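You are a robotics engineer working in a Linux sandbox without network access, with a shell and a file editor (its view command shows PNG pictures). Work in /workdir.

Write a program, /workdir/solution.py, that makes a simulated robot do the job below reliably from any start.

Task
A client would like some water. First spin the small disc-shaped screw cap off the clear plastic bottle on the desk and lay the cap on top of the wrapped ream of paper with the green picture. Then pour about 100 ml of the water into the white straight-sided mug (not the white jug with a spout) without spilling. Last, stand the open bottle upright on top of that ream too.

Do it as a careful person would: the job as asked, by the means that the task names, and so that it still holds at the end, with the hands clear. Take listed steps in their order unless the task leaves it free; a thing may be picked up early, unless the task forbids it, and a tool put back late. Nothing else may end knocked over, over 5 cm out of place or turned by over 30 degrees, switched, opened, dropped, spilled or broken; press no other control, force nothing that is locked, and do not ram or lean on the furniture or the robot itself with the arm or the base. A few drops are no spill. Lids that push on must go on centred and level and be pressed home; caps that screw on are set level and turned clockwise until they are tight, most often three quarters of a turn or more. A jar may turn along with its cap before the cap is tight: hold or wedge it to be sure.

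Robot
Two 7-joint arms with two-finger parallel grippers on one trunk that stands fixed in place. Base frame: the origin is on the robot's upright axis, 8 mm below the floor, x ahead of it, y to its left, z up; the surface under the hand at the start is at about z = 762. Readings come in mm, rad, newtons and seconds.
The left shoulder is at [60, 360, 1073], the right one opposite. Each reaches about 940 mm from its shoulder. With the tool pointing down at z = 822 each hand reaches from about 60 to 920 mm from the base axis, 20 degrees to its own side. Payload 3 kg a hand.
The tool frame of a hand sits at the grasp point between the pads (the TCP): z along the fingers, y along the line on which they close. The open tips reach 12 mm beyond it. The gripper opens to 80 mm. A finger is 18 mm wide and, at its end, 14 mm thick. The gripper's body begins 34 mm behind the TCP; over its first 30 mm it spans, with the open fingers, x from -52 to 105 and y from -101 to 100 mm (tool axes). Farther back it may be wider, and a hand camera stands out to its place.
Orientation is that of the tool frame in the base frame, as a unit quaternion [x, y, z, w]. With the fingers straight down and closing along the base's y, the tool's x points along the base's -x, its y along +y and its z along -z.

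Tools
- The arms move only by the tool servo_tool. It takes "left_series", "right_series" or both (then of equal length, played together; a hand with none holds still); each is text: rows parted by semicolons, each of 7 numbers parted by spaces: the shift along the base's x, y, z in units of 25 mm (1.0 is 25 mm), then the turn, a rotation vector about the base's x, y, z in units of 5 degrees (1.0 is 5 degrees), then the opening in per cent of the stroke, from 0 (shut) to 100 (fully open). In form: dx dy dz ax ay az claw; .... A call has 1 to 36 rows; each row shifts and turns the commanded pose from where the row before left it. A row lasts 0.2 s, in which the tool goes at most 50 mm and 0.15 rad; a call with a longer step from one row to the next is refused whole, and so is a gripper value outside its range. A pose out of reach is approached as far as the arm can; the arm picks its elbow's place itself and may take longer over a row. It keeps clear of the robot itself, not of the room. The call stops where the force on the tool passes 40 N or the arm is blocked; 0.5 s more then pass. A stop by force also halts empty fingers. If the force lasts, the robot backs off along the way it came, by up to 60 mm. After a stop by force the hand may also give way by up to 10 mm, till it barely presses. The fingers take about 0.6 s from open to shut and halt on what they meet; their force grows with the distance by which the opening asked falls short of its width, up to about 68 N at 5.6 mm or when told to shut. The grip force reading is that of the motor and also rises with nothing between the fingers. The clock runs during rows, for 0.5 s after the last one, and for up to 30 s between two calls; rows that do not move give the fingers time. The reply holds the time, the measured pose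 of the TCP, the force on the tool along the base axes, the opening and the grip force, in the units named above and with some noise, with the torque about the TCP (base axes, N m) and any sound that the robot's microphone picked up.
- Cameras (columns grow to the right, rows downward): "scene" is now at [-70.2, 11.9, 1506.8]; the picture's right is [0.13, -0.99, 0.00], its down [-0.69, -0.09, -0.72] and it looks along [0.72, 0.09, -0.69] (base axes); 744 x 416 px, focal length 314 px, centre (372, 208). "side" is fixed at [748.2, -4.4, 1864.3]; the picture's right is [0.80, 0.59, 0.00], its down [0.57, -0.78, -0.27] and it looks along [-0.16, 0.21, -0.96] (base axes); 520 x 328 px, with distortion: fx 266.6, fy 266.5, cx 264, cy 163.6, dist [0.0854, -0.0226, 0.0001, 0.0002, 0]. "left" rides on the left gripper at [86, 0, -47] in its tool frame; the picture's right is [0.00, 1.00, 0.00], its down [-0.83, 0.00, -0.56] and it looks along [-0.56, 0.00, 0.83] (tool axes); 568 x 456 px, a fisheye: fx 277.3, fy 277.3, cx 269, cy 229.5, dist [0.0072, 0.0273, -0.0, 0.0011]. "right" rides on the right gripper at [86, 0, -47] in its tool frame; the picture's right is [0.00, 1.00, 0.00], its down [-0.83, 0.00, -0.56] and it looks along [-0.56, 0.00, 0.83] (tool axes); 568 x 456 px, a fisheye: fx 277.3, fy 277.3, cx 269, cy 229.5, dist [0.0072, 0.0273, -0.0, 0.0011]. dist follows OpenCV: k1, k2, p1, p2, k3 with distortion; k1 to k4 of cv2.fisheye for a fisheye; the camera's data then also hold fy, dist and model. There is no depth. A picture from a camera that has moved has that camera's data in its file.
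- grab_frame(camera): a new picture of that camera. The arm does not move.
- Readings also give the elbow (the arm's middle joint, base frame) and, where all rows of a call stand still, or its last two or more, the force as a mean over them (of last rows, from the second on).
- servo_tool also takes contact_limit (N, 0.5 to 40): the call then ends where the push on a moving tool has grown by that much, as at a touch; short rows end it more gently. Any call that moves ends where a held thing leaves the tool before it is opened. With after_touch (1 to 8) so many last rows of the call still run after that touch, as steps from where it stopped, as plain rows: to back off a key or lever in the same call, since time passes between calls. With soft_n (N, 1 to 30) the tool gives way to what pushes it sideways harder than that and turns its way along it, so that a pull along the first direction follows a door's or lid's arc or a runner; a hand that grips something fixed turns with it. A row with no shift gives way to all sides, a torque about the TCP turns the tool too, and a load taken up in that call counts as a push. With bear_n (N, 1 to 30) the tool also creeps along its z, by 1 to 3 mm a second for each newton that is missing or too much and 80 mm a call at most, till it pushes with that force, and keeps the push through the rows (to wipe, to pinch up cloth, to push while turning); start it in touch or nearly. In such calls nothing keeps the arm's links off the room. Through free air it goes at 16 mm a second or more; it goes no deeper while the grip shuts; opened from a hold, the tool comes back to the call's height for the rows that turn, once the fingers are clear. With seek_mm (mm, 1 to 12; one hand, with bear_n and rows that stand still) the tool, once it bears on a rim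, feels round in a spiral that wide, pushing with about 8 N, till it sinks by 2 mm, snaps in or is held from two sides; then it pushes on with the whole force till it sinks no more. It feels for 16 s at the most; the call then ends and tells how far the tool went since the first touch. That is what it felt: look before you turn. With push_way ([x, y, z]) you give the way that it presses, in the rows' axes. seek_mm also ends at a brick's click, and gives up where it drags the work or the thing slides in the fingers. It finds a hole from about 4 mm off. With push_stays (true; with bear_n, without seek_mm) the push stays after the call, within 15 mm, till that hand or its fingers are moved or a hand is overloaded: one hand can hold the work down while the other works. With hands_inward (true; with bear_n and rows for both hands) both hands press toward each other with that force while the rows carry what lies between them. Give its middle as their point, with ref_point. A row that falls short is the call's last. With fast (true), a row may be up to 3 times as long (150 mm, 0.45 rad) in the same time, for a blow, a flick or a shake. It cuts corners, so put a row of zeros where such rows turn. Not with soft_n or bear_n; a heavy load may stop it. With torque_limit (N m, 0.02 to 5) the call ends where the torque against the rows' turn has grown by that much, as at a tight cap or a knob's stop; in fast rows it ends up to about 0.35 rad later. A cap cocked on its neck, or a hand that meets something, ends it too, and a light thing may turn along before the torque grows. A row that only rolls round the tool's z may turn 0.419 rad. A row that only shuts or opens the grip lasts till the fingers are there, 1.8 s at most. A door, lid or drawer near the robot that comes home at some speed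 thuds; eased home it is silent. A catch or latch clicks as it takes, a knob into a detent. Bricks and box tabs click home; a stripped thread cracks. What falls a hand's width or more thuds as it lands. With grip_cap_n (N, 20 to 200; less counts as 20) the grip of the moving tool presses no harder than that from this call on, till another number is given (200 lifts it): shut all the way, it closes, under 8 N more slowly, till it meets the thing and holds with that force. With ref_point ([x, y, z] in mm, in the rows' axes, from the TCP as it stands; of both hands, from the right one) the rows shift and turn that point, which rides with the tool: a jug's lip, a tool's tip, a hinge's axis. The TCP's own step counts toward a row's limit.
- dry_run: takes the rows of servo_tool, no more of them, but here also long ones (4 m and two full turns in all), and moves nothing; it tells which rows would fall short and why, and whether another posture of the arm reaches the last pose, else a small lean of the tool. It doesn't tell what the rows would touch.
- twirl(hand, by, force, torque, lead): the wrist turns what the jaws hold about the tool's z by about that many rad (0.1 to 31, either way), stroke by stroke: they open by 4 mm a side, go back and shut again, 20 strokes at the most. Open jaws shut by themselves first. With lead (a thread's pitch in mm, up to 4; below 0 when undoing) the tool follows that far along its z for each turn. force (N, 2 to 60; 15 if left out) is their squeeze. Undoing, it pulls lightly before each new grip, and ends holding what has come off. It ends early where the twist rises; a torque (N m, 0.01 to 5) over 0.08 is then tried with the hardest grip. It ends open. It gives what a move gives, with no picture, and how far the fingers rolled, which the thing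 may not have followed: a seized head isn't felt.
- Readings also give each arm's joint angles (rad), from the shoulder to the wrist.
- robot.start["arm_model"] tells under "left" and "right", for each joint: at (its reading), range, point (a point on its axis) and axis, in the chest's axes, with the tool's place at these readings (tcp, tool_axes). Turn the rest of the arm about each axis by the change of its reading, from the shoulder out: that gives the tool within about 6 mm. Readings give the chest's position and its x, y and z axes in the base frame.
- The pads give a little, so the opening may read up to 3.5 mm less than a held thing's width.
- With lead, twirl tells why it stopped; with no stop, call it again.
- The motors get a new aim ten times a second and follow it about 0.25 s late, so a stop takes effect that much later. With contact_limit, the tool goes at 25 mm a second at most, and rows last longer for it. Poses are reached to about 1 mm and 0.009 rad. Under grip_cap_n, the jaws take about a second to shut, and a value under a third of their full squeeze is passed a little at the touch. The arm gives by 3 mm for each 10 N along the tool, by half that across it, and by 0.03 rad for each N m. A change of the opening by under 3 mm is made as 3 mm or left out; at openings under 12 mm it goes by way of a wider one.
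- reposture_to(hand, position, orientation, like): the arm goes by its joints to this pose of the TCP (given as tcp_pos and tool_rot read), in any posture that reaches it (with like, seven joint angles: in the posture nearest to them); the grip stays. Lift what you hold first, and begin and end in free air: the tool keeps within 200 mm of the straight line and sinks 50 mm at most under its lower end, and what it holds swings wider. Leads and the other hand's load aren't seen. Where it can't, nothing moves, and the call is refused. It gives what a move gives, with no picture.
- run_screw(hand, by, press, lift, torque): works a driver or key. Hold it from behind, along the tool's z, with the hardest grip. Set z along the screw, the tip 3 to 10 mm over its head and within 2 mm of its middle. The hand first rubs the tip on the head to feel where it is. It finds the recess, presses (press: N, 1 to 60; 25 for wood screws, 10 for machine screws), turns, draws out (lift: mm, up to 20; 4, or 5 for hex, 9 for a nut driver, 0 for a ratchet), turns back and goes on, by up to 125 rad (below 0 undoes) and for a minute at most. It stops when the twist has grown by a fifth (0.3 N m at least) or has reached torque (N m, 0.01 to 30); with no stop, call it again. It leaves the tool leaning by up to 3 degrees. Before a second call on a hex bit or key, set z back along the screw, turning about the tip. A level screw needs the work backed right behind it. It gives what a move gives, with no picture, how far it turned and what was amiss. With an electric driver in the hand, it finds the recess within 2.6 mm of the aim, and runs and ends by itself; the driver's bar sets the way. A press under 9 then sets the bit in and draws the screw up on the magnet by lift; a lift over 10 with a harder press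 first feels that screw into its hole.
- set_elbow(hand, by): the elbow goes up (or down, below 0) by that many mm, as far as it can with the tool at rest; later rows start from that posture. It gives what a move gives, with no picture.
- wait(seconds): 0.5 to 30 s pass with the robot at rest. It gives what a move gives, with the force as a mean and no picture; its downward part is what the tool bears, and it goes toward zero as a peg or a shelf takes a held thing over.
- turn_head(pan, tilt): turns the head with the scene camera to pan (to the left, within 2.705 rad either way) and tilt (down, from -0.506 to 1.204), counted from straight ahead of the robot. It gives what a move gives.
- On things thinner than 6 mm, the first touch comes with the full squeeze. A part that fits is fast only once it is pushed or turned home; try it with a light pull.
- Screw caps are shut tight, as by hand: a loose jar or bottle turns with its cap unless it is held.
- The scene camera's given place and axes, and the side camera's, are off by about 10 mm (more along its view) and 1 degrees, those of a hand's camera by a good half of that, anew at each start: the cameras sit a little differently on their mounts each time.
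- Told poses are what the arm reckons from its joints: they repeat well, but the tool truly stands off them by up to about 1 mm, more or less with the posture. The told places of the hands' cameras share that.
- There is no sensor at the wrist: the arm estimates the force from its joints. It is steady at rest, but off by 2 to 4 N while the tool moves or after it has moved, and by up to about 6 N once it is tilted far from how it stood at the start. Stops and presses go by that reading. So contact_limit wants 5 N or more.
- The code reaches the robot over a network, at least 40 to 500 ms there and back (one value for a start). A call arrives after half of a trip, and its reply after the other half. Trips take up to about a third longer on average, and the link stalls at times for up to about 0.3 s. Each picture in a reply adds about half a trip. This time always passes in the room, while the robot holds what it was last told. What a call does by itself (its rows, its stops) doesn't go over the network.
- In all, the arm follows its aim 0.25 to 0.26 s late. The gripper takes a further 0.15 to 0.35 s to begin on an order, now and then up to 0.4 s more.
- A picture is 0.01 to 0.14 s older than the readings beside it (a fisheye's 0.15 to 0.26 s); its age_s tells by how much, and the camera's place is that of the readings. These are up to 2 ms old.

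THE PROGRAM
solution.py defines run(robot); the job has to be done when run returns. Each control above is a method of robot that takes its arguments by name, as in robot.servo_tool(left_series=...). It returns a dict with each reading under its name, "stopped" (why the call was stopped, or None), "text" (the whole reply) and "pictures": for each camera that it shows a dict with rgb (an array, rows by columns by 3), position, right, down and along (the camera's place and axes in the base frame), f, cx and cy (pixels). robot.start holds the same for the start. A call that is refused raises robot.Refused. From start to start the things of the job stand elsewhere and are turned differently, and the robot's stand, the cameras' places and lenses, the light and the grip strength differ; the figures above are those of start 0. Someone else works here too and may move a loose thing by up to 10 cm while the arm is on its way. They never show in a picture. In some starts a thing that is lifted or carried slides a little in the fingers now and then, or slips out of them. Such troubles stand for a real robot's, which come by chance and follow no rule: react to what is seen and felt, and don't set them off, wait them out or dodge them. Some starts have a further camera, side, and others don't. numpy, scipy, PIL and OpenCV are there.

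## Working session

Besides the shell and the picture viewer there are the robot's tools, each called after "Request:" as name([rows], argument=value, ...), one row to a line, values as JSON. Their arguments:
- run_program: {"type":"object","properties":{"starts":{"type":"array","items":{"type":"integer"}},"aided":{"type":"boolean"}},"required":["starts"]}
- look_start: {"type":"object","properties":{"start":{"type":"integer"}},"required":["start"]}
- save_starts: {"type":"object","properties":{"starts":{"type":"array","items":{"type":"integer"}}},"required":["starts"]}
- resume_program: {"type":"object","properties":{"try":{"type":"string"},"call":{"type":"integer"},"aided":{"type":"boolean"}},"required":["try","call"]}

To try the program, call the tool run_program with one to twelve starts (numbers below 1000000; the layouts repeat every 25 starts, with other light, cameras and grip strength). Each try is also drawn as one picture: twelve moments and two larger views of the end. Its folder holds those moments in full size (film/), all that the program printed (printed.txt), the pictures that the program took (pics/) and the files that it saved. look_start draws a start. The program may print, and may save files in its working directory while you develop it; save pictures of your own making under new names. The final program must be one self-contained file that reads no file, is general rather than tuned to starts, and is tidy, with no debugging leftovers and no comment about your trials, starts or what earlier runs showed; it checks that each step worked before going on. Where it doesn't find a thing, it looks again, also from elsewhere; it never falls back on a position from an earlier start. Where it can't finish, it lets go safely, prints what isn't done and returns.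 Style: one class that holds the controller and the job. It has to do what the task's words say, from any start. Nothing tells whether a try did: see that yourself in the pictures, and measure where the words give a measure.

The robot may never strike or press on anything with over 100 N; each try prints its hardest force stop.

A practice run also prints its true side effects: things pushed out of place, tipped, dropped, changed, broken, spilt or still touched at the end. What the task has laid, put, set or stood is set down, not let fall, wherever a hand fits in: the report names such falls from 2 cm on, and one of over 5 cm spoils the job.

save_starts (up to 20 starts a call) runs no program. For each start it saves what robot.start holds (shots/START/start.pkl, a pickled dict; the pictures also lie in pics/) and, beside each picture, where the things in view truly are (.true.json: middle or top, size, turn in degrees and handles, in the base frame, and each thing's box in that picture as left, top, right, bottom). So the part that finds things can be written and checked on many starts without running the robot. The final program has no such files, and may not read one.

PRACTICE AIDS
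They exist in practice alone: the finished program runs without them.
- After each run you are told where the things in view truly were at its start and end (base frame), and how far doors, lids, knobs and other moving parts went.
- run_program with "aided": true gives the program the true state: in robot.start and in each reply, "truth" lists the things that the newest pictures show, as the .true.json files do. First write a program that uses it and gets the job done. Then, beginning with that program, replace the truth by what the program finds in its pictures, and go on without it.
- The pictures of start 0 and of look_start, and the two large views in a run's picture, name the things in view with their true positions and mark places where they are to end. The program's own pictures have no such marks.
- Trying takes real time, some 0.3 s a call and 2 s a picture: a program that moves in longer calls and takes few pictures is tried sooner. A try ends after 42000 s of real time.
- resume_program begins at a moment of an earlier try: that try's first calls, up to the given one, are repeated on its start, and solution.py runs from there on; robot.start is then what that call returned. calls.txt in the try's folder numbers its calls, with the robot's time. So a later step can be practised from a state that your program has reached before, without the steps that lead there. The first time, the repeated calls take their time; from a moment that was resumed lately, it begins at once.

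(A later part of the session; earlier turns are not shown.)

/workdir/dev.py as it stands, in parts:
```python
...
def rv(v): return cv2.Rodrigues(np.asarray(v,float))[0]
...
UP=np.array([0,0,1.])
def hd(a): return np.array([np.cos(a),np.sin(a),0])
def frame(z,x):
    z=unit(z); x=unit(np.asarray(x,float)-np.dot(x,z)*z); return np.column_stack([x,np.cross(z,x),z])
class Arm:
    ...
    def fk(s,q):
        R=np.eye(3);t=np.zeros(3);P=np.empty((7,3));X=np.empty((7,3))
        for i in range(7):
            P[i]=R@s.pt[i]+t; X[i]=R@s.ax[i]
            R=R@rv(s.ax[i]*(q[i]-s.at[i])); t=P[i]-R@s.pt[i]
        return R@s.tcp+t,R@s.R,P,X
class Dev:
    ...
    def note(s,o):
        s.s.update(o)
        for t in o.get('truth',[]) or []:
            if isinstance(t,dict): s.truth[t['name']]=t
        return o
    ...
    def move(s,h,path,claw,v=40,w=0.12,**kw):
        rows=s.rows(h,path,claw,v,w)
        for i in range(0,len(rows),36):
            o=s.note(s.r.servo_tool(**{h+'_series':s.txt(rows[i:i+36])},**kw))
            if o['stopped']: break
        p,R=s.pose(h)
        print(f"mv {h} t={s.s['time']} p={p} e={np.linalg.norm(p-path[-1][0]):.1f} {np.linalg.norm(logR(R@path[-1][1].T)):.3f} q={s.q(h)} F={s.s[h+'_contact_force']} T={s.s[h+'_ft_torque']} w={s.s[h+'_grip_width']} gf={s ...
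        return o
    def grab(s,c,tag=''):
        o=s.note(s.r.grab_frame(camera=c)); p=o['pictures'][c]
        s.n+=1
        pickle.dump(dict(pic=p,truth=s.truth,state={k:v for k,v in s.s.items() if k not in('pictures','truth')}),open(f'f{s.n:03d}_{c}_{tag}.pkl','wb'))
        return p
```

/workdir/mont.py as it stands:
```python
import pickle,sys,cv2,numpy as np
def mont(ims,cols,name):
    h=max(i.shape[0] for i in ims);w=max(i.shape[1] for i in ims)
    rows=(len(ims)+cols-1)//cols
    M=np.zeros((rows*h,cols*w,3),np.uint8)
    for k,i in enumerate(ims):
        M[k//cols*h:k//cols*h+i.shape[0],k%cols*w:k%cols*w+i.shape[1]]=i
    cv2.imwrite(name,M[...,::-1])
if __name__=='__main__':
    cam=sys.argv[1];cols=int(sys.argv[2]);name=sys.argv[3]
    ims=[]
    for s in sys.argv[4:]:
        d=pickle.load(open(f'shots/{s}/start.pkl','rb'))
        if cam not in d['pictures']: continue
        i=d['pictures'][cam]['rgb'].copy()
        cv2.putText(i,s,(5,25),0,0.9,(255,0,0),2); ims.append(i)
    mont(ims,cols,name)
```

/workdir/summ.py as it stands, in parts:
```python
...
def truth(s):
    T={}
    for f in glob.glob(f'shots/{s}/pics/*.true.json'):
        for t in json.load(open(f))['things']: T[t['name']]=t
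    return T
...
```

Request:
run_program(starts=[0], aided=true)

```text
start 0: the program ran to its end; ended at 78 s after 37 calls; force stops 0; side effects: none; picture: runs/004_start0/film.png
truly, at the start (base frame, mm): water bottle middle [542.0, 417.0, 867.0], turned -157.0 degrees; paper ream middle [757.0, 35.0, 794.0], turned -161.0 degrees; mug middle [723.0, 394.0, 815.0], turned -36.0 degrees; lid middle [542.0, 417.0, 963.0], turned -157.0 degrees; computer monitor power key middle [490.0, 731.0, 918.0], slid to -0.0 (shut 0.0, open 2.0)
truly, at the end (base frame, mm): water bottle middle [542.0, 417.0, 867.0], turned -157.0 degrees; paper ream middle [757.0, 35.0, 794.0], turned -161.0 degrees; mug middle [723.0, 394.0, 815.0], turned -36.0 degrees; lid middle [542.0, 417.0, 963.0], turned -157.0 degrees; computer monitor power key middle [490.0, 731.0, 918.0], slid to -0.0 (shut 0.0, open 2.0)
truly, parts that move: computer monitor power key slides from 0 (shut) to 2 (open) mm: -0 at the start, -0 to -0 on the way, -0 at the end
-0.02, 0.05] w=30.6 gf=40.4 stop=None
[1.1, -1.2, -1.4]
[1.0, -1.1, -1.4]
mv left t=45.4 p=[ 543.   416.8 1113. ] e=1.0 0.006 q=[-0.035 -0.216 -0.077  2.201 -0.017  1.154 -0.099] F=[0.0, 1.0, -2.3] T=[-0.15, 0.01, 0.07] w=30.6 gf=40.4 stop=None
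[0.0, 1.3, -2.0]
[0.0, 1.0, -2.1]
mv left t=54.0 p=[ 542.2  416.9 1072.4] e=0.6 0.004 q=[-0.035 -0.185 -0.079  2.276 -0.017  1.051 -0.11 ] F=[0.6, -0.7, -0.7] T=[0.09, 0.08, 0.14] w=30.6 gf=40.2 stop=None
[0.6, -0.6, -0.7]
[0.5, -0.4, -0.9]
mv left t=62.6 p=[ 541.3  417.1 1113.3] e=0.8 0.006 q=[-0.037 -0.222 -0.077  2.206 -0.019  1.154 -0.099] F=[0.0, -0.3, -1.4] T=[0.11, -0.04, 0.04] w=30.6 gf=40.2 stop=None
[-0.2, -0.4, -0.8]
[-0.4, -0.5, -0.9]
mv left t=71.9 p=[542.1 417.5 983.7] e=0.9 0.003 q=[-0.037 -0.066 -0.082  2.393 -0.007  0.813 -0.119] F=[-1.3, -1.2, -0.5] T=[0.06, -0.2, 0.16] w=30.6 gf=39.7 stop=None
mv left t=74.7 p=[542.4 417.8 968.8] e=5.9 0.002 q=[-0.037 -0.04  -0.082  2.405 -0.003  0.777 -0.12 ] F=[-1.2, -1.2, 0.1] T=[0.03, -0.17, 0.1] w=30.6 gf=39.9 stop=stopped in row 10 (left hand): the force on the tool changed by as much as was asked; the commanded pose now lies on the row's line, as far along as the tool got
time: 74.7
left_tcp_pos: [542.4, 417.8, 968.8]
left_tool_rot: [0.002, 1.0, 0.0, 0.0]
left_contact_force: [-1.2, -1.2, 0.1]
left_ft_torque: [0.03, -0.17, 0.1]
left_grip_width: 30.6
left_finger_force: 39.9
left_joint angles: [-0.037, -0.04, -0.082, 2.405, -0.003, 0.777, -0.12]
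left_elbow: [129.2, 369.0, 1391.9]
right_tcp_pos: [500.9, -2.4, 1136.2]
right_tool_rot: [0.0, 1.0, 0.0, 0.0]
right_contact_force: [1.2, -0.5, 2.6]
right_ft_torque: [0.0, 0.23, 0.08]
right_grip_width: 80.1
right_finger_force: 0.1
right_joint angles: [0.592, 0.023, 0.091, 1.873, -0.002, 1.248, 0.682]
right_elbow: [130.0, -303.9, 1387.0]
left joints allow a turn about the tool's z of: [3.491, -2.094]
chest position: [-0.1, 0.0, 1072.9]
chest axes: [[1.0, 0.0, 0.0], [0.0, 1.0, 0.0], [0.0, 0.0, 1.0]]
head pan, tilt: [0.127, 0.764]
stopped in row 10 (left hand): the force on the tool changed by as much as was asked; the commanded pose now lies on the row's line, as far along as the tool got
mv left t=76.3 p=[542.5 417.8 968.8] e=0.1 0.000 q=[-0.037 -0.04  -0.082  2.405 -0.003  0.777 -0.122] F=[-0.9, -1.1, 1.6] T=[0.03, -0.12, 0.09] w=80.1 gf=0.0 stop=None
mv left t=78.3 p=[ 541.   416.5 1092.9] e=1.1 0.003 q=[-0.037 -0.208 -0.077  2.244 -0.017  1.103 -0.11 ] F=[-0.4, 0.6, 0.0] T=[-0.05, -0.13, -0.03] w=80.1 gf=0.0 stop=None
```

```bash
cd /workdir; ls runs/004_start0 runs/004_start0/*/; cat runs/004_start0/printed.txt | head -170; cat runs/004_start0/calls.txt | cut -c1-150 | head -20
```

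```text
runs/004_start0:
calls.txt
f001_left_.pkl
f002_left_.pkl
f003_left_.pkl
f004_left_.pkl
f005_left_.pkl
f006_scene_.pkl
f007_right_.pkl
film
film.png
pics
printed.txt
solution.py

runs/004_start0/film/:
00_0s.png
01_9s.png
02_14s.png
03_28s.png
04_35s.png
05_36s.png
06_41s.png
07_49s.png
08_58s.png
09_72s.png
10_78s.png
11_78s.png

runs/004_start0/pics/:
000_left.json
000_left.png
000_right.json
000_right.png
000_scene.json
000_scene.png
000_side.json
000_side.png
009_left.json
009_left.png
011_left.json
011_left.png
013_left.json
013_left.png
017_left.json
017_left.png
024_left.json
024_left.png
025_scene.json
025_scene.png
026_right.json
026_right.png
/workdir/runs/004_start0
[{'name': 'water bottle', 'centre': [542.0, 417.0, 867.0], 'size': [66.0, 66.0, 198.0], 'yaw': -157.0, 'tilt': 0, 'foot_top_z': [768.0, 966.0]}, {'name': 'paper ream', 'centre': [757.0, 35.0, 794.0], 'size': [300.0, 212.0, 52.0], 'yaw': -161.0, 'tilt': 0, 'foot_top_z': [768.0, 820.0]}, {'name': 'mug', 'centre': [723.0, 394.0, 815.0], 'size': [116.0, 78.0, 95.0], 'yaw': -36.0, 'tilt': 0, 'foot_top_z': [768.0, 863.0], 'handles': [[767.0, 363.0, 823.0]]}, {'name': 'lid', 'centre': [542.0, 417.0, 963.0], 'size': [32.0, 32.0, 12.0], 'yaw': -157.0, 'tilt': 0, 'foot_top_z': [957.0, 969.0]}, {'name': 'computer monitor power key', 'centre': [490.0, 731.0, 918.0], 'handles': [[491.0, 730.0, 918.0]], 'moves': 'slides', 'axis': [-0.49, 0.87, 0.0], 'now': -0.0, 'shut_open': [0.0, 2.0]}]
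mv right t=1.4 p=[ 500.6   -2.7 1135.9] e=0.8 0.002 q=[ 0.592  0.021  0.091  1.874 -0.003  1.244  0.682] F=[1.4, 0.7, 0.5] T=[-0.16, 0.22, 0.14] w=80.1 gf=0.1 stop=None
time: 1.4
left_tcp_pos: [339.2, 412.4, 1190.7]
left_tool_rot: [0.001, 1.0, 0.0, 0.0]
left_contact_force: [-0.2, 1.3, 0.3]
left_ft_torque: [-0.15, -0.01, -0.02]
left_grip_width: 80.1
left_finger_force: 0.0
left_joint angles: [-0.075, -0.887, -0.073, 2.512, -0.058, 1.517, -0.119]
left_elbow: [-133.0, 352.0, 1337.2]
right_tcp_pos: [500.6, -2.7, 1135.9]
right_tool_rot: [0.0, 1.0, 0.0, 0.001]
right_contact_force: [1.4, 0.7, 0.5]
right_ft_torque: [-0.16, 0.22, 0.14]
right_grip_width: 80.1
right_finger_force: 0.1
right_joint angles: [0.592, 0.021, 0.091, 1.874, -0.003, 1.244, 0.682]
right_elbow: [129.0, -303.9, 1386.9]
right joints allow a turn about the tool's z of: [1.396, -4.189]
chest position: [-0.2, -0.1, 1072.9]
chest axes: [[1.0, -0.0001, 0.0001], [0.0001, 1.0, 0.0], [-0.0001, 0.0, 1.0]]
head pan, tilt: [0.127, 0.764] ['stopped', 'text', 'time', 'left_tcp_pos', 'left_tool_rot', 'left_contact_force', 'left_ft_torque', 'left_grip_width', 'left_finger_force', 'left_joint angles', 'left_elbow', 'right_tcp_pos', 'right_tool_rot', 'right_contact_force', 'right_ft_torque', 'right_grip_width', 'right_finger_force', 'right_joint angles', 'right_elbow', "right joints allow a turn about the tool's z of", 'chest position', 'chest axes', 'head pan, tilt', 'truth', 'pictures'] []
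{'stopped': None, 'text': 'right hand would fall short: row 1, 2 (row 1: the arm is stretched; short by 276.0 mm and 0.0 rad; another posture of the arm reaches the last pose)', 'right hand would fall short': 'row 1, 2 (row 1: the arm is stretched; short by 276.0 mm and 0.0 rad; another posture of the arm reaches the last pose)', 'truth': [{'name': 'water bottle', 'centre': [542.0, 417.0, 867.0], 'size': [66.0, 66.0, 198.0], 'yaw': -157.0, 'tilt': 0, 'foot_top_z': [768.0, 966.0]}, {'name': 'paper ream', 'centre': [757.0, 35.0, 794.0], 'size': [300.0, 212.0, 52.0], 'yaw': -161.0, 'tilt': 0, 'foot_top_z': [768.0, 820.0]}, {'name': 'mug', 'centre': [723.0, 394.0, 815.0], 'size': [116.0, 78.0, 95.0], 'yaw': -36.0, 'tilt': 0, 'foot_top_z': [768.0, 863.0], 'handles': [[767.0, 363.0, 823.0]]}, {'name': 'lid', 'centre': [542.0, 417.0, 963.0], 'size': [32.0, 32.0, 12.0], 'yaw': -157.0, 'tilt': 0, 'foot_top_z': [957.0, 969.0]}, {'name': 'computer monitor power key', 'centre': [490.0, 731.0, 918.0], 'handles': [[491.0, 730.0, 918.0]], 'moves': 'slides', 'axis': [-0.49, 0.87, 0.0], 'now': -0.0, 'shut_open': [0.0, 2.0]}], 'pictures': {}}
time: 3.2
left_tcp_pos: [339.3, 412.6, 1190.6]
left_tool_rot: [0.001, 1.0, 0.0, 0.0]
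left_contact_force: [-0.2, 1.4, 0.4]
left_mean force: [-0.15, 1.39, 0.22]
left_ft_torque: [-0.16, -0.02, -0.02]
left_grip_width: 80.1
left_finger_force: 0.0
left_joint angles: [-0.075, -0.887, -0.073, 2.512, -0.058, 1.517, -0.119]
left_elbow: [-133.0, 352.0, 1337.2]
right_tcp_pos: [501.0, -2.3, 1135.8]
right_tool_rot: [0.0, 1.0, 0.0, 0.0]
right_contact_force: [1.2, 0.8, 0.2]
right_mean force: [1.17, 0.79, 0.18]
right_ft_torque: [-0.17, 0.17, 0.15]
right_grip_width: 80.1
right_finger_force: 0.1
right_joint angles: [0.593, 0.023, 0.091, 1.873, -0.002, 1.246, 0.682]
right_elbow: [130.0, -303.9, 1387.0]
chest position: [-0.1, 0.0, 1072.9]
chest axes: [[1.0, 0.0, 0.0], [0.0, 1.0, 0.0], [0.0, 0.0, 1.0]]
head pan, tilt: [0.127, 0.764]
time: 8.8
left_tcp_pos: [339.3, 412.6, 1190.6]
left_tool_rot: [0.001, 1.0, 0.0, 0.0]
left_contact_force: [-0.1, 1.4, 0.1]
left_mean force: [-0.16, 1.38, 0.23]
left_ft_torque: [-0.16, 0.0, -0.02]
left_grip_width: 80.1
left_finger_force: 0.0
left_joint angles: [-0.075, -0.887, -0.073, 2.512, -0.058, 1.517, -0.119]
left_elbow: [-133.0, 352.0, 1337.2]
right_tcp_pos: [501.0, -2.3, 1135.8]
right_tool_rot: [0.0, 1.0, 0.0, 0.0]
right_contact_force: [1.2, 0.8, 0.2]
right_mean force: [1.19, 0.78, 0.2]
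right_ft_torque: [-0.18, 0.17, 0.15]
right_grip_width: 80.1
right_finger_force: 0.1
right_joint angles: [0.593, 0.023, 0.091, 1.873, -0.002, 1.246, 0.682]
right_elbow: [130.0, -303.9, 1387.0]
chest position: [-0.1, 0.0, 1072.9]
chest axes: [[1.0, 0.0, 0.0], [0.0, 1.0, 0.0], [0.0, 0.0, 1.0]]
head pan, tilt: [0.127, 0.764]
time: 14.5
left_tcp_pos: [339.3, 412.6, 1190.6]
left_tool_rot: [0.001, 1.0, 0.0, 0.0]
left_contact_force: [-0.2, 1.3, 0.2]
left_mean force: [-0.17, 1.37, 0.22]
left_ft_torque: [-0.15, -0.02, -0.01]
left_grip_width: 80.1
left_finger_force: 0.2
left_joint angles: [-0.075, -0.887, -0.073, 2.512, -0.058, 1.517, -0.119]
left_elbow: [-133.0, 352.0, 1337.2]
right_tcp_pos: [500.9, -2.3, 1135.8]
right_tool_rot: [0.0, 1.0, 0.0, 0.0]
right_contact_force: [1.2, 0.7, 0.2]
right_mean force: [1.22, 0.74, 0.25]
right_ft_torque: [-0.17, 0.17, 0.15]
right_grip_width: 80.1
right_finger_force: 0.0
right_joint angles: [0.593, 0.023, 0.091, 1.873, -0.002, 1.246, 0.682]
right_elbow: [130.0, -303.9, 1387.0]
chest position: [-0.1, 0.0, 1072.9]
chest axes: [[1.0, 0.0, 0.0], [0.0, 1.0, 0.0], [0.0, 0.0, 1.0]]
head pan, tilt: [0.127, 0.764]
mv left t=16.3 p=[ 541.6  417.7 1063.1] e=0.8 0.004 q=[-0.035 -0.173 -0.082  2.286 -0.016  1.031 -0.108] F=[-1.0, 0.1, 0.2] T=[-0.01, -0.22, 0.03] w=80.1 gf=0.0 stop=None
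mv left t=17.6 p=[ 541.8  416.9 1003. ] e=0.2 0.004 q=[-0.033 -0.099 -0.084  2.375 -0.01   0.862 -0.11 ] F=[-0.2, 1.1, 0.1] T=[-0.06, 0.03, 0.03] w=80.1 gf=0.1 stop=None
mv left t=18.7 p=[541.6 417.1 969. ] e=0.4 0.003 q=[-0.033 -0.04  -0.084  2.405 -0.005  0.778 -0.115] F=[-0.5, 1.0, 0.7] T=[-0.17, -0.04, 0.04] w=80.1 gf=0.1 stop=None
mv left t=20.3 p=[542.8 417.3 968.9] e=0.9 0.003 q=[-0.033 -0.038 -0.084  2.402 -0.005  0.78  -0.115] F=[-0.6, 1.2, 0.8] T=[-0.23, -0.07, 0.06] w=56.1 gf=0.1 stop=None
time: 20.3
left_tcp_pos: [542.8, 417.3, 968.9]
left_tool_rot: [0.0, 1.0, 0.0, -0.001]
left_contact_force: [-0.6, 1.2, 0.8]
left_ft_torque: [-0.23, -0.07, 0.06]
left_grip_width: 56.1
left_finger_force: 0.1
left_joint angles: [-0.033, -0.038, -0.084, 2.402, -0.005, 0.78, -0.115]
left_elbow: [130.0, 369.1, 1392.0]
right_tcp_pos: [500.9, -2.4, 1136.2]
right_tool_rot: [0.0, 1.0, 0.0, 0.0]
right_contact_force: [0.5, 0.9, 0.7]
right_ft_torque: [-0.08, 0.04, 0.11]
right_grip_width: 80.1
right_finger_force: 0.0
right_joint angles: [0.593, 0.023, 0.091, 1.873, -0.002, 1.248, 0.682]
right_elbow: [130.0, -303.9, 1387.0]
left joints allow a turn about the tool's z of: [3.491, -2.094]
chest position: [-0.1, 0.0, 1072.9]
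chest axes: [[1.0, 0.0, 0.0], [0.0, 1.0, 0.0], [0.0, 0.0, 1.0]]
head pan, tilt: [0.127, 0.764]
time: 21.9
left_tcp_pos: [542.8, 417.3, 968.9]
left_tool_rot: [0.0, 1.0, 0.0, -0.001]
left_contact_force: [-0.5, 0.7, 0.9]
left_mean force: [-0.56, 0.97, 0.85]
left_ft_torque: [-0.16, -0.05, 0.05]
left_grip_width: 30.6
left_finger_force: 39.6
left_joint angles: [-0.033, -0.038, -0.084, 2.402, -0.005, 0.78, -0.113]
left_elbow: [130.0, 369.1, 1392.0]
right_tcp_pos: [500.9, -2.4, 1136.2]
right_tool_rot: [0.0, 1.0, 0.0, 0.0]
right_contact_force: [0.5, 0.9, 0.8]
right_mean force: [0.49, 0.86, 0.73]
right_ft_torque: [-0.09, 0.03, 0.11]
right_grip_width: 80.1
right_finger_force: 0.0
right_joint angles: [0.593, 0.023, 0.091, 1.873, -0.002, 1.248, 0.682]
right_elbow: [130.0, -303.9, 1387.0]
chest position: [-0.1, 0.0, 1072.9]
chest axes: [[1.0, 0.0, 0.0], [0.0, 1.0, 0.0], [0.0, 0.0, 1.0]]
head pan, tilt: [0.127, 0.764]
mv left t=24.2 p=[ 542.3  417.3 1093.2] e=0.5 0.004 q=[-0.035 -0.202 -0.079  2.239 -0.019  1.103 -0.11 ] F=[0.1, -0.1, -2.1] T=[0.06, -0.02, -0.08] w=30.6 gf=40.1 stop=None
[0.0, -0.2, -1.8]
[0.0, -0.3, -1.8]
[0.0, -0.4, -1.6]
mv left t=36.9 p=[ 541.3  416.8 1072.4] e=0.9 0.006 q=[-0.035 -0.187 -0.08   2.278 -0.017  1.049 -0.11 ] F=[0.7, -0.8, -1.5] T=[0.11, -0.02, 0.05] w=30.6 gf=40.4 stop=None
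[1.1, -1.2, -1.4]
[1.0, -1.1, -1.4]
mv left t=45.4 p=[ 543.   416.8 1113. ] e=1.0 0.006 q=[-0.035 -0.216 -0.077  2.201 -0.017  1.154 -0.099] F=[0.0, 1.0, -2.3] T=[-0.15, 0.01, 0.07] w=30.6 gf=40.4 stop=None
[0.0, 1.3, -2.0]
[0.0, 1.0, -2.1]
mv left t=54.0 p=[ 542.2  416.9 1072.4] e=0.6 0.004 q=[-0.035 -0.185 -0.079  2.276 -0.017  1.051 -0.11 ] F=[0.6, -0.7, -0.7] T=[0.09, 0.08, 0.14] w=30.6 gf=40.2 stop=None
[0.6, -0.6, -0.7]
[0.5, -0.4, -0.9]
mv left t=62.6 p=[ 541.3  417.1 1113.3] e=0.8 0.006 q=[-0.037 -0.222 -0.077  2.206 -0.019  1.154 -0.099] F=[0.0, -0.3, -1.4] T=[0.11, -0.04, 0.04] w=30.6 gf=40.2 stop=None
[-0.2, -0.4, -0.8]
[-0.4, -0.5, -0.9]
mv left t=71.9 p=[542.1 417.5 983.7] e=0.9 0.003 q=[-0.037 -0.066 -0.082  2.393 -0.007  0.813 -0.119] F=[-1.3, -1.2, -0.5] T=[0.06, -0.2, 0.16] w=30.6 gf=39.7 stop=None
mv left t=74.7 p=[542.4 417.8 968.8] e=5.9 0.002 q=[-0.037 -0.04  -0.082  2.405 -0.003  0.777 -0.12 ] F=[-1.2, -1.2, 0.1] T=[0.03, -0.17, 0.1] w=30.6 gf=39.9 stop=stopped in row 10 (left hand): the force on the tool changed by as much as was asked; the commanded pose now lies on the row's line, as far along as the tool got
time: 74.7
left_tcp_pos: [542.4, 417.8, 968.8]
left_tool_rot: [0.002, 1.0, 0.0, 0.0]
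left_contact_force: [-1.2, -1.2, 0.1]
left_ft_torque: [0.03, -0.17, 0.1]
left_grip_width: 30.6
left_finger_force: 39.9
left_joint angles: [-0.037, -0.04, -0.082, 2.405, -0.003, 0.777, -0.12]
left_elbow: [129.2, 369.0, 1391.9]
right_tcp_pos: [500.9, -2.4, 1136.2]
right_tool_rot: [0.0, 1.0, 0.0, 0.0]
right_contact_force: [1.2, -0.5, 2.6]
right_ft_torque: [0.0, 0.23, 0.08]
right_grip_width: 80.1
1 1.4 s servo_tool
2 1.5 s dry_run
3 3.2 s wait
4 8.8 s wait
5 14.5 s wait
6 16.3 s servo_tool
7 16.5 s grab_frame
8 17.6 s servo_tool
9 17.8 s grab_frame
10 18.7 s servo_tool
11 18.8 s grab_frame
12 20.3 s servo_tool
13 21.9 s wait
14 22.1 s grab_frame
15 24.2 s servo_tool
16 27.9 s wait
17 31.5 s wait
18 35.1 s wait
19 35.3 s grab_frame
20 35.5 s grab_frame
```

View /workdir/runs/004_start0/film.png

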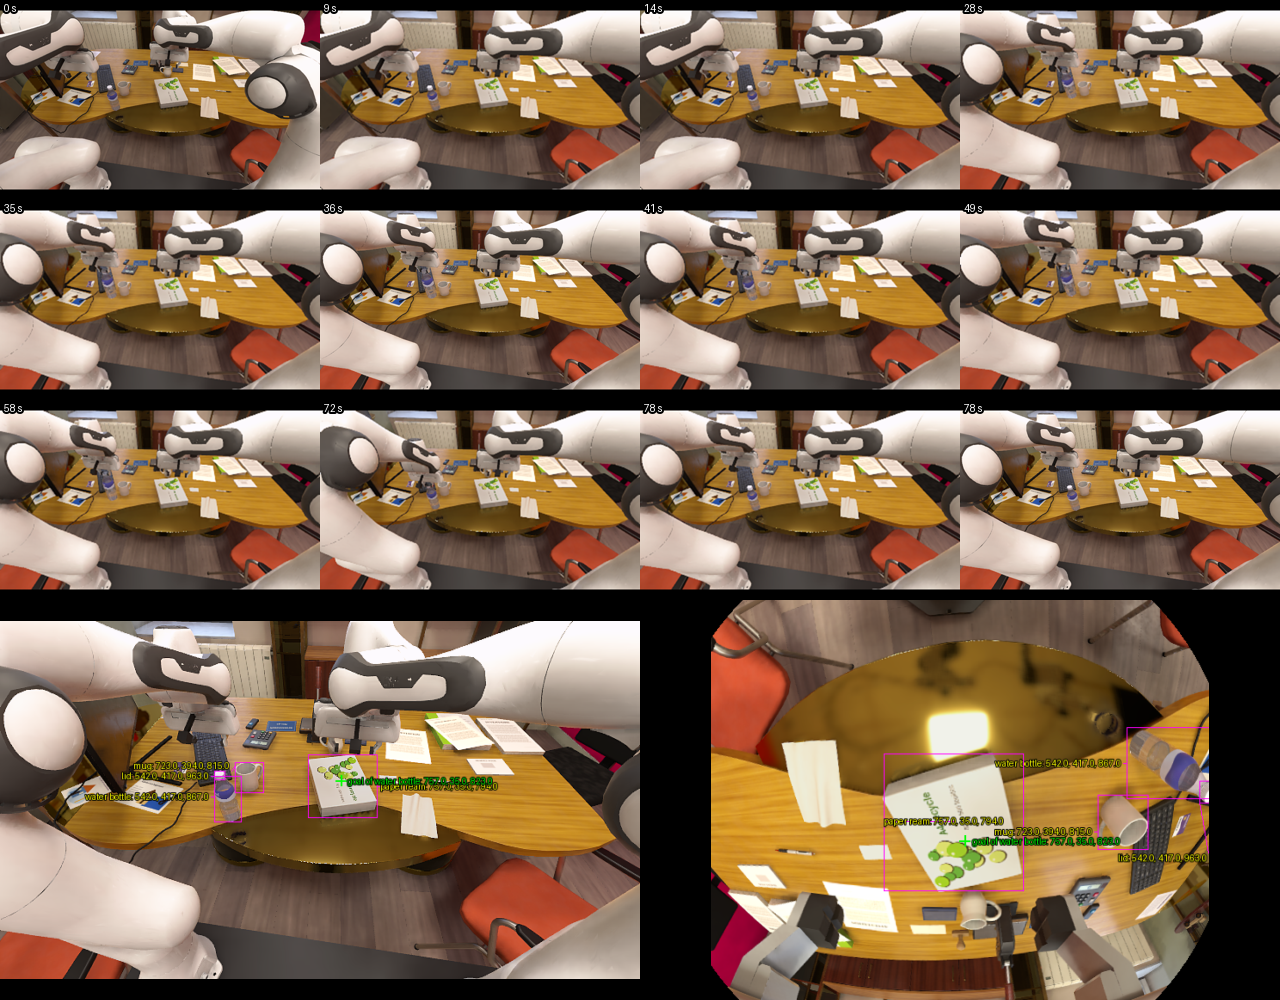

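```bash
cd /workdir; cat > mp.py <<'E'
import sys,cv2,glob,os
from mont import mont
# usage: mp.py cols scale files...
cols=int(sys.argv[1]);sc=float(sys.argv[2]);ims=[]
for f in sys.argv[3:]:
    i=cv2.imread(f)[...,::-1]; i=cv2.resize(i,None,fx=sc,fy=sc,interpolation=cv2.INTER_AREA if sc<1 else cv2.INTER_CUBIC)
    cv2.putText(i,os.path.basename(f)[:-4],(5,18),0,0.55,(255,0,0),2); ims.append(i)
mont(ims,cols,'v/a.png')
E
python3 mp.py 3 1 runs/004_start0/pics/0{09,11,13,17,24,26}*.png
```

```text
(no output)
```

View /workdir/v/a.png

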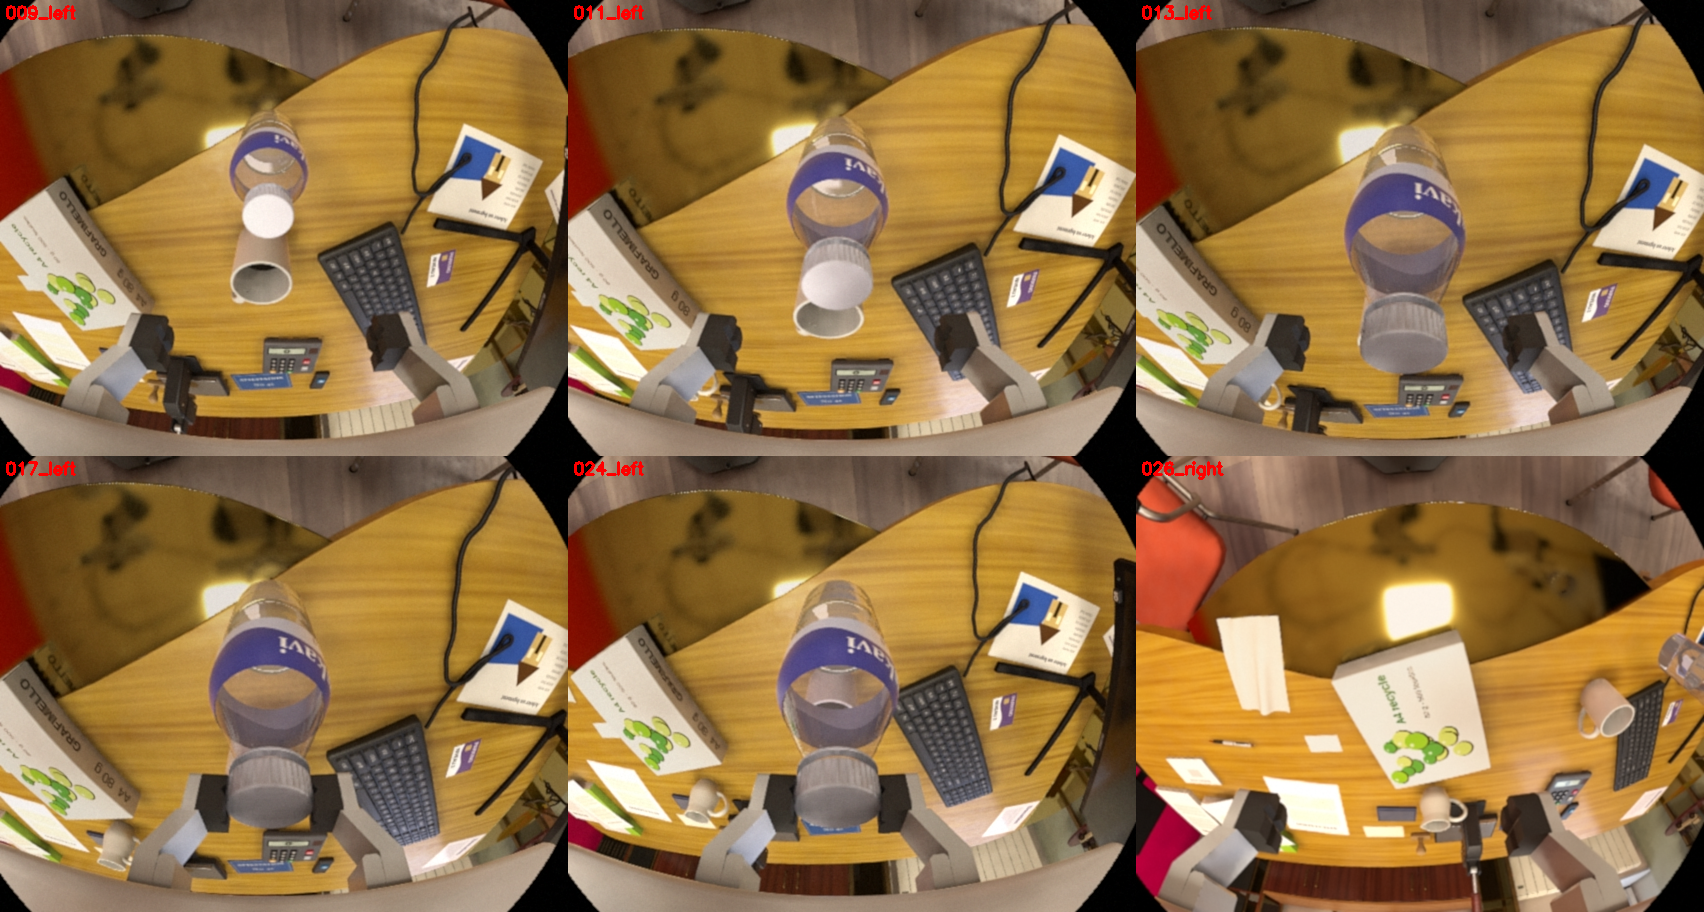

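```bash
cd /workdir; cat >> dev.py <<'E'
def jac(p,P,X): return np.vstack([np.cross(X,p-P).T/1000,X.T])
def ik(arm,q,p,R,it=100,margin=0.0):
    q=np.array(q,float)
    for _ in range(it):
        p0,R0,P,X=arm.fk(q); e=np.r_[(p-p0)/1000,cv2.Rodrigues(R@R0.T)[0].ravel()]
        if np.abs(e).max()<2e-4: return q,True
        J=jac(p0,P,X); dq=J.T@np.linalg.solve(J@J.T+1e-4*np.eye(6),e)
        hit=((q+dq>arm.hi-margin)|(q+dq<arm.lo+margin))
        if hit.any():
            fix=np.where(hit,np.clip(q+dq,arm.lo+margin,arm.hi-margin)-q,0); J2=J*~hit
            dq=fix+J2.T@np.linalg.solve(J2@J2.T+1e-4*np.eye(6),e-J@fix)
        q=np.clip(q+dq*min(1,0.4/np.abs(dq).max()),arm.lo+margin,arm.hi-margin)
    return q,False
def arms(start): return {h:Arm(start['arm_model'][h],start['chest position'],start['chest axes']) for h in('left','right')}
def sols(arm,p,R,n=60,seed=0):
    g=np.random.default_rng(seed);out=[]
    for _ in range(n):
        q,ok=ik(arm,g.uniform(arm.lo,arm.hi)*[.5,.6,.5,1,1,1,1],p,R,60)
        if ok: out.append(q)
    return out
def marg(arm,q): return np.minimum(q-arm.lo,arm.hi-q).min()
E
cat > t1.py <<'E'
from dev import *
st=pickle.load(open('shots/0/start.pkl','rb'));A=arms(st);a=A['left']
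for h in A:
    p,R,P,X=A[h].fk(np.zeros(7)); print(h,p,R,P,X,sep='\n')
for r in (450,600,750):
  for yaw in (-90,-60,-30,0,30,60,90):
    p=np.array([60+r,360,930.]);R=frame(hd(np.radians(yaw)),UP)
    S=[q for q in sols(a,p,R,40) if a.fk(q)[2][3][2]>1050]
    S.sort(key=lambda q:-marg(a,q))
    print(r,yaw,len(S),*[f"{marg(a,q):.2f} {q.round(2)} el{a.fk(q)[2][3].round()} wr{(a.fk(q)[2][4]-p).round()}" for q in S[:1]])
E
time python3 t1.py
```

```text
left
[ -28.107  360.06  1980.037]
[[ 1.  0. -0.]
 [-0.  1.  0.]
 [ 0. -0.  1.]]
[[  60.08   359.97  1072.9  ]
 [  60.08   359.97  1072.9  ]
 [  60.112  359.985 1388.894]
 [ 142.51   359.956 1388.915]
 [  59.903  359.954 1772.971]
 [  59.903  359.954 1772.971]
 [ -28.067  360.059 1880.037]]
[[ 0.     0.    -1.   ]
 [ 0.     1.     0.   ]
 [ 0.     0.    -1.   ]
 [ 0.001  1.    -0.   ]
 [ 0.    -0.    -1.   ]
 [ 0.001  1.    -0.   ]
 [ 0.    -0.    -1.   ]]
right
[ -28.33  -360.001 1979.889]
[[ 1.     0.001 -0.   ]
 [-0.001  1.     0.   ]
 [ 0.    -0.     1.   ]]
[[  59.72  -360.03  1072.9  ]
 [  59.72  -360.03  1072.9  ]
 [  59.677 -360.036 1388.843]
 [ 142.193 -360.026 1388.938]
 [  59.684 -360.019 1772.922]
 [  59.684 -360.019 1772.922]
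 [ -28.315 -359.944 1879.889]]
[[ 0.     0.     1.   ]
 [ 0.001  1.     0.   ]
 [-0.     0.     1.   ]
 [ 0.001  1.     0.   ]
 [-0.     0.     1.   ]
 [ 0.001  1.     0.   ]
 [-0.     0.     1.   ]]
450 -90 17 0.86 [ 0.38  0.72 -0.9   2.18  1.43  2.21  0.31] el[ 314.  328. 1276.] wr[-27. 207.  84.]
450 -60 11 0.49 [-0.66  0.28  0.18  2.55  1.59  1.51  0.31] el[ 201.  450. 1353.] wr[-127.  166.   84.]
450 -30 12 0.37 [-1.94  1.36  1.35  2.66  2.06  0.34 -0.56] el[  23.  681. 1121.] wr[-156.  144.   74.]
450 0 19 0.20 [ 1.26 -1.31 -1.95  2.84  2.61  1.01 -1.13] el[  37.  681. 1126.] wr[-207.   80.   37.]
450 30 21 0.31 [-1.31 -0.88  1.81  2.73 -2.04  0.75  0.26] el[  71.   92. 1260.] wr[-168. -123.   85.]
450 60 18 0.49 [ 0.7   0.29 -0.22  2.55 -1.59  1.5  -0.31] el[ 199.  267. 1353.] wr[-127. -166.   84.]
450 90 21 0.85 [-0.24  0.63  0.74  2.18 -1.36  2.1  -0.33] el[ 301.  361. 1293.] wr[ -28. -207.   83.]
600 -90 18 0.97 [-0.41  0.76  0.05  1.7   1.26  1.77  0.66] el[ 317.  466. 1245.] wr[-54. 207.  70.]
600 -60 12 0.93 [-0.76  0.58  0.46  2.11  1.59  1.28  0.48] el[ 256.  496. 1296.] wr[-138.  159.   78.]
600 -30 9 0.62 [-0.97  0.53  0.76  2.33  2.24  1.04  0.08] el[ 226.  501. 1316.] wr[-183.   98.   88.]
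600 0 22 0.11 [ 1.62 -1.5  -1.87  2.38  2.76  0.9  -1.24] el[ 155.  673. 1072.] wr[-207.   83.   29.]
600 30 17 0.65 [ 1.11  0.61 -0.9   2.32 -2.21  0.96 -0.02] el[ 218.  189. 1302.] wr[-180. -102.   88.]
600 60 20 0.93 [ 0.75  0.58 -0.45  2.11 -1.6   1.29 -0.48] el[ 257.  227. 1297.] wr[-139. -159.   78.]
600 90 21 0.97 [ 0.3   0.76  0.08  1.69 -1.32  1.83 -0.64] el[ 324.  272. 1245.] wr[ -53. -207.   70.]
750 -90 15 0.44 [-0.33  1.29  0.07  0.77  1.36  1.81  1.06] el[ 371.  460. 1081.] wr[-77. 207.  43.]
750 -60 11 0.87 [-0.14  0.85 -0.14  1.55  1.85  1.45  0.75] el[ 347.  412. 1219.] wr[-155.  150.   65.]
750 -30 10 0.71 [-0.92  1.01  0.97  1.75  2.04  0.61  0.07] el[ 292.  551. 1200.] wr[-182.   98.   88.]
750 0 20 0.05 [-1.14  1.53  1.31  1.83  2.81  0.73 -1.18] el[ 265.  614. 1063.] wr[-207.   81.   33.]
750 30 17 0.76 [ 0.82  0.91 -0.83  1.76 -2.1   0.7  -0.13] el[ 298.  193. 1222.] wr[-185.  -93.   87.]
750 60 20 0.88 [ 0.3   0.85 -0.07  1.54 -1.74  1.35 -0.73] el[ 341.  279. 1220.] wr[-154. -150.   66.]
750 90 20 0.43 [ 0.21  1.3   0.21  0.77 -1.62  1.9  -1.06] el[ 375.  275. 1080.] wr[ -77. -207.   43.]/workdir/dev.py:64: RuntimeWarning: divide by zero encountered in scalar divide
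  q=np.clip(q+dq*min(1,0.4/np.abs(dq).max()),arm.lo+margin,arm.hi-margin)

real	0m7.361s
user	0m7.381s
sys	0m0.112s
```

```bash
cd /workdir; cat >> dev.py <<'E'
def grip(d,h,claw,cap=None,n=8):
    kw={} if cap is None else dict(grip_cap_n=cap)
    o=d.note(d.r.servo_tool(**{h+'_series':';'.join([f'0 0 0 0 0 0 {claw}']*n)},**kw))
    print('grip',h,d.s['time'],d.s[h+'_grip_width'],d.s[h+'_finger_force'],[d.s.get(k+'_mean force') for k in('left','right')],o['stopped']); return o
E
cat > solution.py <<'E'
import sys; sys.path.insert(0,'/workdir')
from dev import *
def run(robot):
    d=Dev(robot)
    b=np.array(d.truth['lid']['centre']); z0=d.truth['mug']['foot_top_z'][0]
    D=frame(-UP,[-1,0,0])
    st=np.array([540,0,z0+130.])
    RR=frame([0,1,0],UP)
    d.move('right',[([540,-250,1130],frame(-UP,[0,1,0]))],100)
    d.move('right',[(st+[0,-200,60],RR)],100)
    d.move('left',[(b+[0,0,100],D),(b+[0,0,6],D)],100)
    grip(d,'left',0,40)
    d.move('left',[(b+[0,0,136],D),(st+[0,0,201],D)],0,v=25)
    d.grab('right');d.grab('scene');d.grab('side')
    d.move('right',[(st+[0,-100,60],RR)],100);d.grab('right')
    R2=rv([.5,0,0])@RR
    d.move('right',[(st+[0,-60,100],RR)],100);d.grab('right')
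    d.move('right',[(st+[0,-60,60],RR)],100);d.grab('right')
    d.move('right',[(st+[0,-4,60],RR)],100,v=10);d.grab('right')
    grip(d,'right',0,30);d.grab('right');d.grab('scene')
    o=d.note(robot.twirl(hand='left',by=-15,force=30,torque=1.5,lead=-3)); print(o['text'])
    d.grab('left');d.grab('scene');d.grab('right')
E
```

```text
(no output)
```

Request:
run_program(starts=[0], aided=true)

```text
start 0: the program ran to its end; ended at 65 s after 23 calls; force stops 0; side effects: water bottle is still touched; water bottle/cap is still touched; picture: runs/005_start0/film.png
truly, at the start (base frame, mm): water bottle middle [542.0, 417.0, 867.0], turned -157.0 degrees; paper ream middle [757.0, 35.0, 794.0], turned -161.0 degrees; mug middle [723.0, 394.0, 815.0], turned -36.0 degrees; lid middle [542.0, 417.0, 963.0], turned -157.0 degrees; computer monitor power key middle [490.0, 731.0, 918.0], slid to -0.0 (shut 0.0, open 2.0)
truly, at the end (base frame, mm): water bottle middle [540.0, 1.0, 997.0], turned -157.0 degrees; paper ream middle [757.0, 35.0, 794.0], turned -161.0 degrees; mug middle [723.0, 394.0, 815.0], turned -36.0 degrees; lid middle [540.0, 2.0, 1102.0], turned -97.0 degrees; paper napkin middle [651.0, -278.0, 770.0], its own corners [[556.0, -208.0, 762.0], [550.0, -335.0, 765.0], [749.0, -342.0, 768.0], [754.0, -227.0, 770.0]], 97% lying open; paper slip middle [843.0, -173.0, 768.0], its own corners [[815.0, -138.0, 768.0], [822.0, -213.0, 768.0], [871.0, -208.0, 768.0], [865.0, -134.0, 768.0]], 100% lying open
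truly, parts that move: computer monitor power key slides from 0 (shut) to 2 (open) mm: -0 at the start, -0 to -0 on the way, -0 at the end
mv right t=3.4 p=[ 539.8 -250.3 1129.5] e=0.6 0.004 q=[ 0.356 -0.206 -0.124  2.149 -0.024  1.199  1.817] F=[1.7, 0.9, 0.9] T=[-0.2, -0.03, 0.23] w=80.1 gf=0.1 stop=None
mv right t=6.9 p=[ 540.2 -199.8  959.2] e=1.2 0.005 q=[ 0.279  0.396 -0.401  2.29   1.557  1.747  0.469] F=[-2.6, -1.7, -1.9] T=[0.4, -0.42, 0.0] w=80.1 gf=0.0 stop=None
mv left t=9.5 p=[541.8 416.6 969.3] e=0.5 0.000 q=[-0.033 -0.042 -0.084  2.407 -0.005  0.778 -0.115] F=[-0.5, -0.3, -0.3] T=[0.02, -0.01, 0.12] w=80.1 gf=0.0 stop=None
grip left 13.8 30.4 39.6 [[-0.64, -0.26, -0.31], [-3.14, -0.77, -1.8]] None
mv left t=19.0 p=[ 540.7    1.  1099.1] e=1.2 0.004 q=[ 0.314  0.147  0.346  1.82  -0.049  1.182  0.675] F=[-0.7, 1.7, -2.1] T=[-0.34, 0.02, 0.0] w=30.4 gf=40.1 stop=None
mv right t=20.9 p=[ 539.7 -100.2  957.1] e=1.0 0.005 q=[ 0.386  0.384 -0.274  2.292  1.73   1.599  0.485] F=[-3.4, -1.0, -0.6] T=[0.32, -0.52, 0.04] w=80.1 gf=0.0 stop=None
mv right t=22.2 p=[539.9 -60.4 998.2] e=0.5 0.000 q=[ 0.435  0.29  -0.232  2.295  1.784  1.511  0.564] F=[-3.2, -0.9, -1.3] T=[0.25, -0.43, -0.03] w=80.1 gf=0.1 stop=None
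mv right t=23.7 p=[540.9 -60.3 958.3] e=1.0 0.003 q=[ 0.461  0.396 -0.264  2.267  1.81   1.555  0.503] F=[-2.5, -0.9, 0.3] T=[0.19, -0.33, -0.06] w=80.1 gf=0.1 stop=None
mv right t=25.8 p=[539.7  -3.1 957.3] e=1.2 0.004 q=[ 0.513  0.421 -0.192  2.218  1.902  1.473  0.511] F=[-3.5, -1.1, -0.9] T=[0.26, -0.58, -0.14] w=80.1 gf=0.1 stop=None
grip right 30.1 57.2 26.2 [[-1.62, 0.09, -1.07], [-2.61, -0.65, -0.86]] None
time: 64.8
left_tcp_pos: [540.4, 2.0, 1108.1]
left_tool_rot: [-0.499, 0.866, -0.003, -0.003]
left_contact_force: [-1.4, 0.0, 0.2]
left_ft_torque: [0.0, -0.16, -0.03]
left_grip_width: 30.6
left_finger_force: 26.4
left_joint angles: [0.394, 0.134, 0.258, 1.808, -0.03, 1.203, 1.707]
left_elbow: [164.0, 294.2, 1375.8]
right_tcp_pos: [539.8, -3.2, 957.1]
right_tool_rot: [0.5, 0.5, 0.5, -0.5]
right_contact_force: [-4.2, -2.0, -0.8]
right_ft_torque: [0.35, -0.49, -0.02]
right_grip_width: 57.2
right_finger_force: 25.8
right_joint angles: [0.511, 0.421, -0.192, 2.218, 1.902, 1.473, 0.51]
right_elbow: [244.9, -274.0, 1328.0]
chest position: [-0.1, 0.0, 1072.9]
chest axes: [[1.0, 0.0, 0.0], [0.0, 1.0, 0.0], [0.0, 0.0, 1.0]]
head pan, tilt: [0.127, 0.764]
fingers rolled: -7.33
strokes: 3
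stopped: it has come off its thread and is still held
```

```bash
cd /workdir; ls runs/005_start0/pics/*.png; python3 mp.py 3 1 $(ls runs/005_start0/pics/*{right,left}.png | grep -v 000_)
```

```text
runs/005_start0/pics/000_left.png
runs/005_start0/pics/000_right.png
runs/005_start0/pics/000_scene.png
runs/005_start0/pics/000_side.png
runs/005_start0/pics/009_right.png
runs/005_start0/pics/010_scene.png
runs/005_start0/pics/011_side.png
runs/005_start0/pics/013_right.png
runs/005_start0/pics/015_right.png
runs/005_start0/pics/017_right.png
runs/005_start0/pics/020_right.png
runs/005_start0/pics/022_right.png
runs/005_start0/pics/023_scene.png
runs/005_start0/pics/026_left.png
runs/005_start0/pics/027_scene.png
runs/005_start0/pics/028_right.png
```

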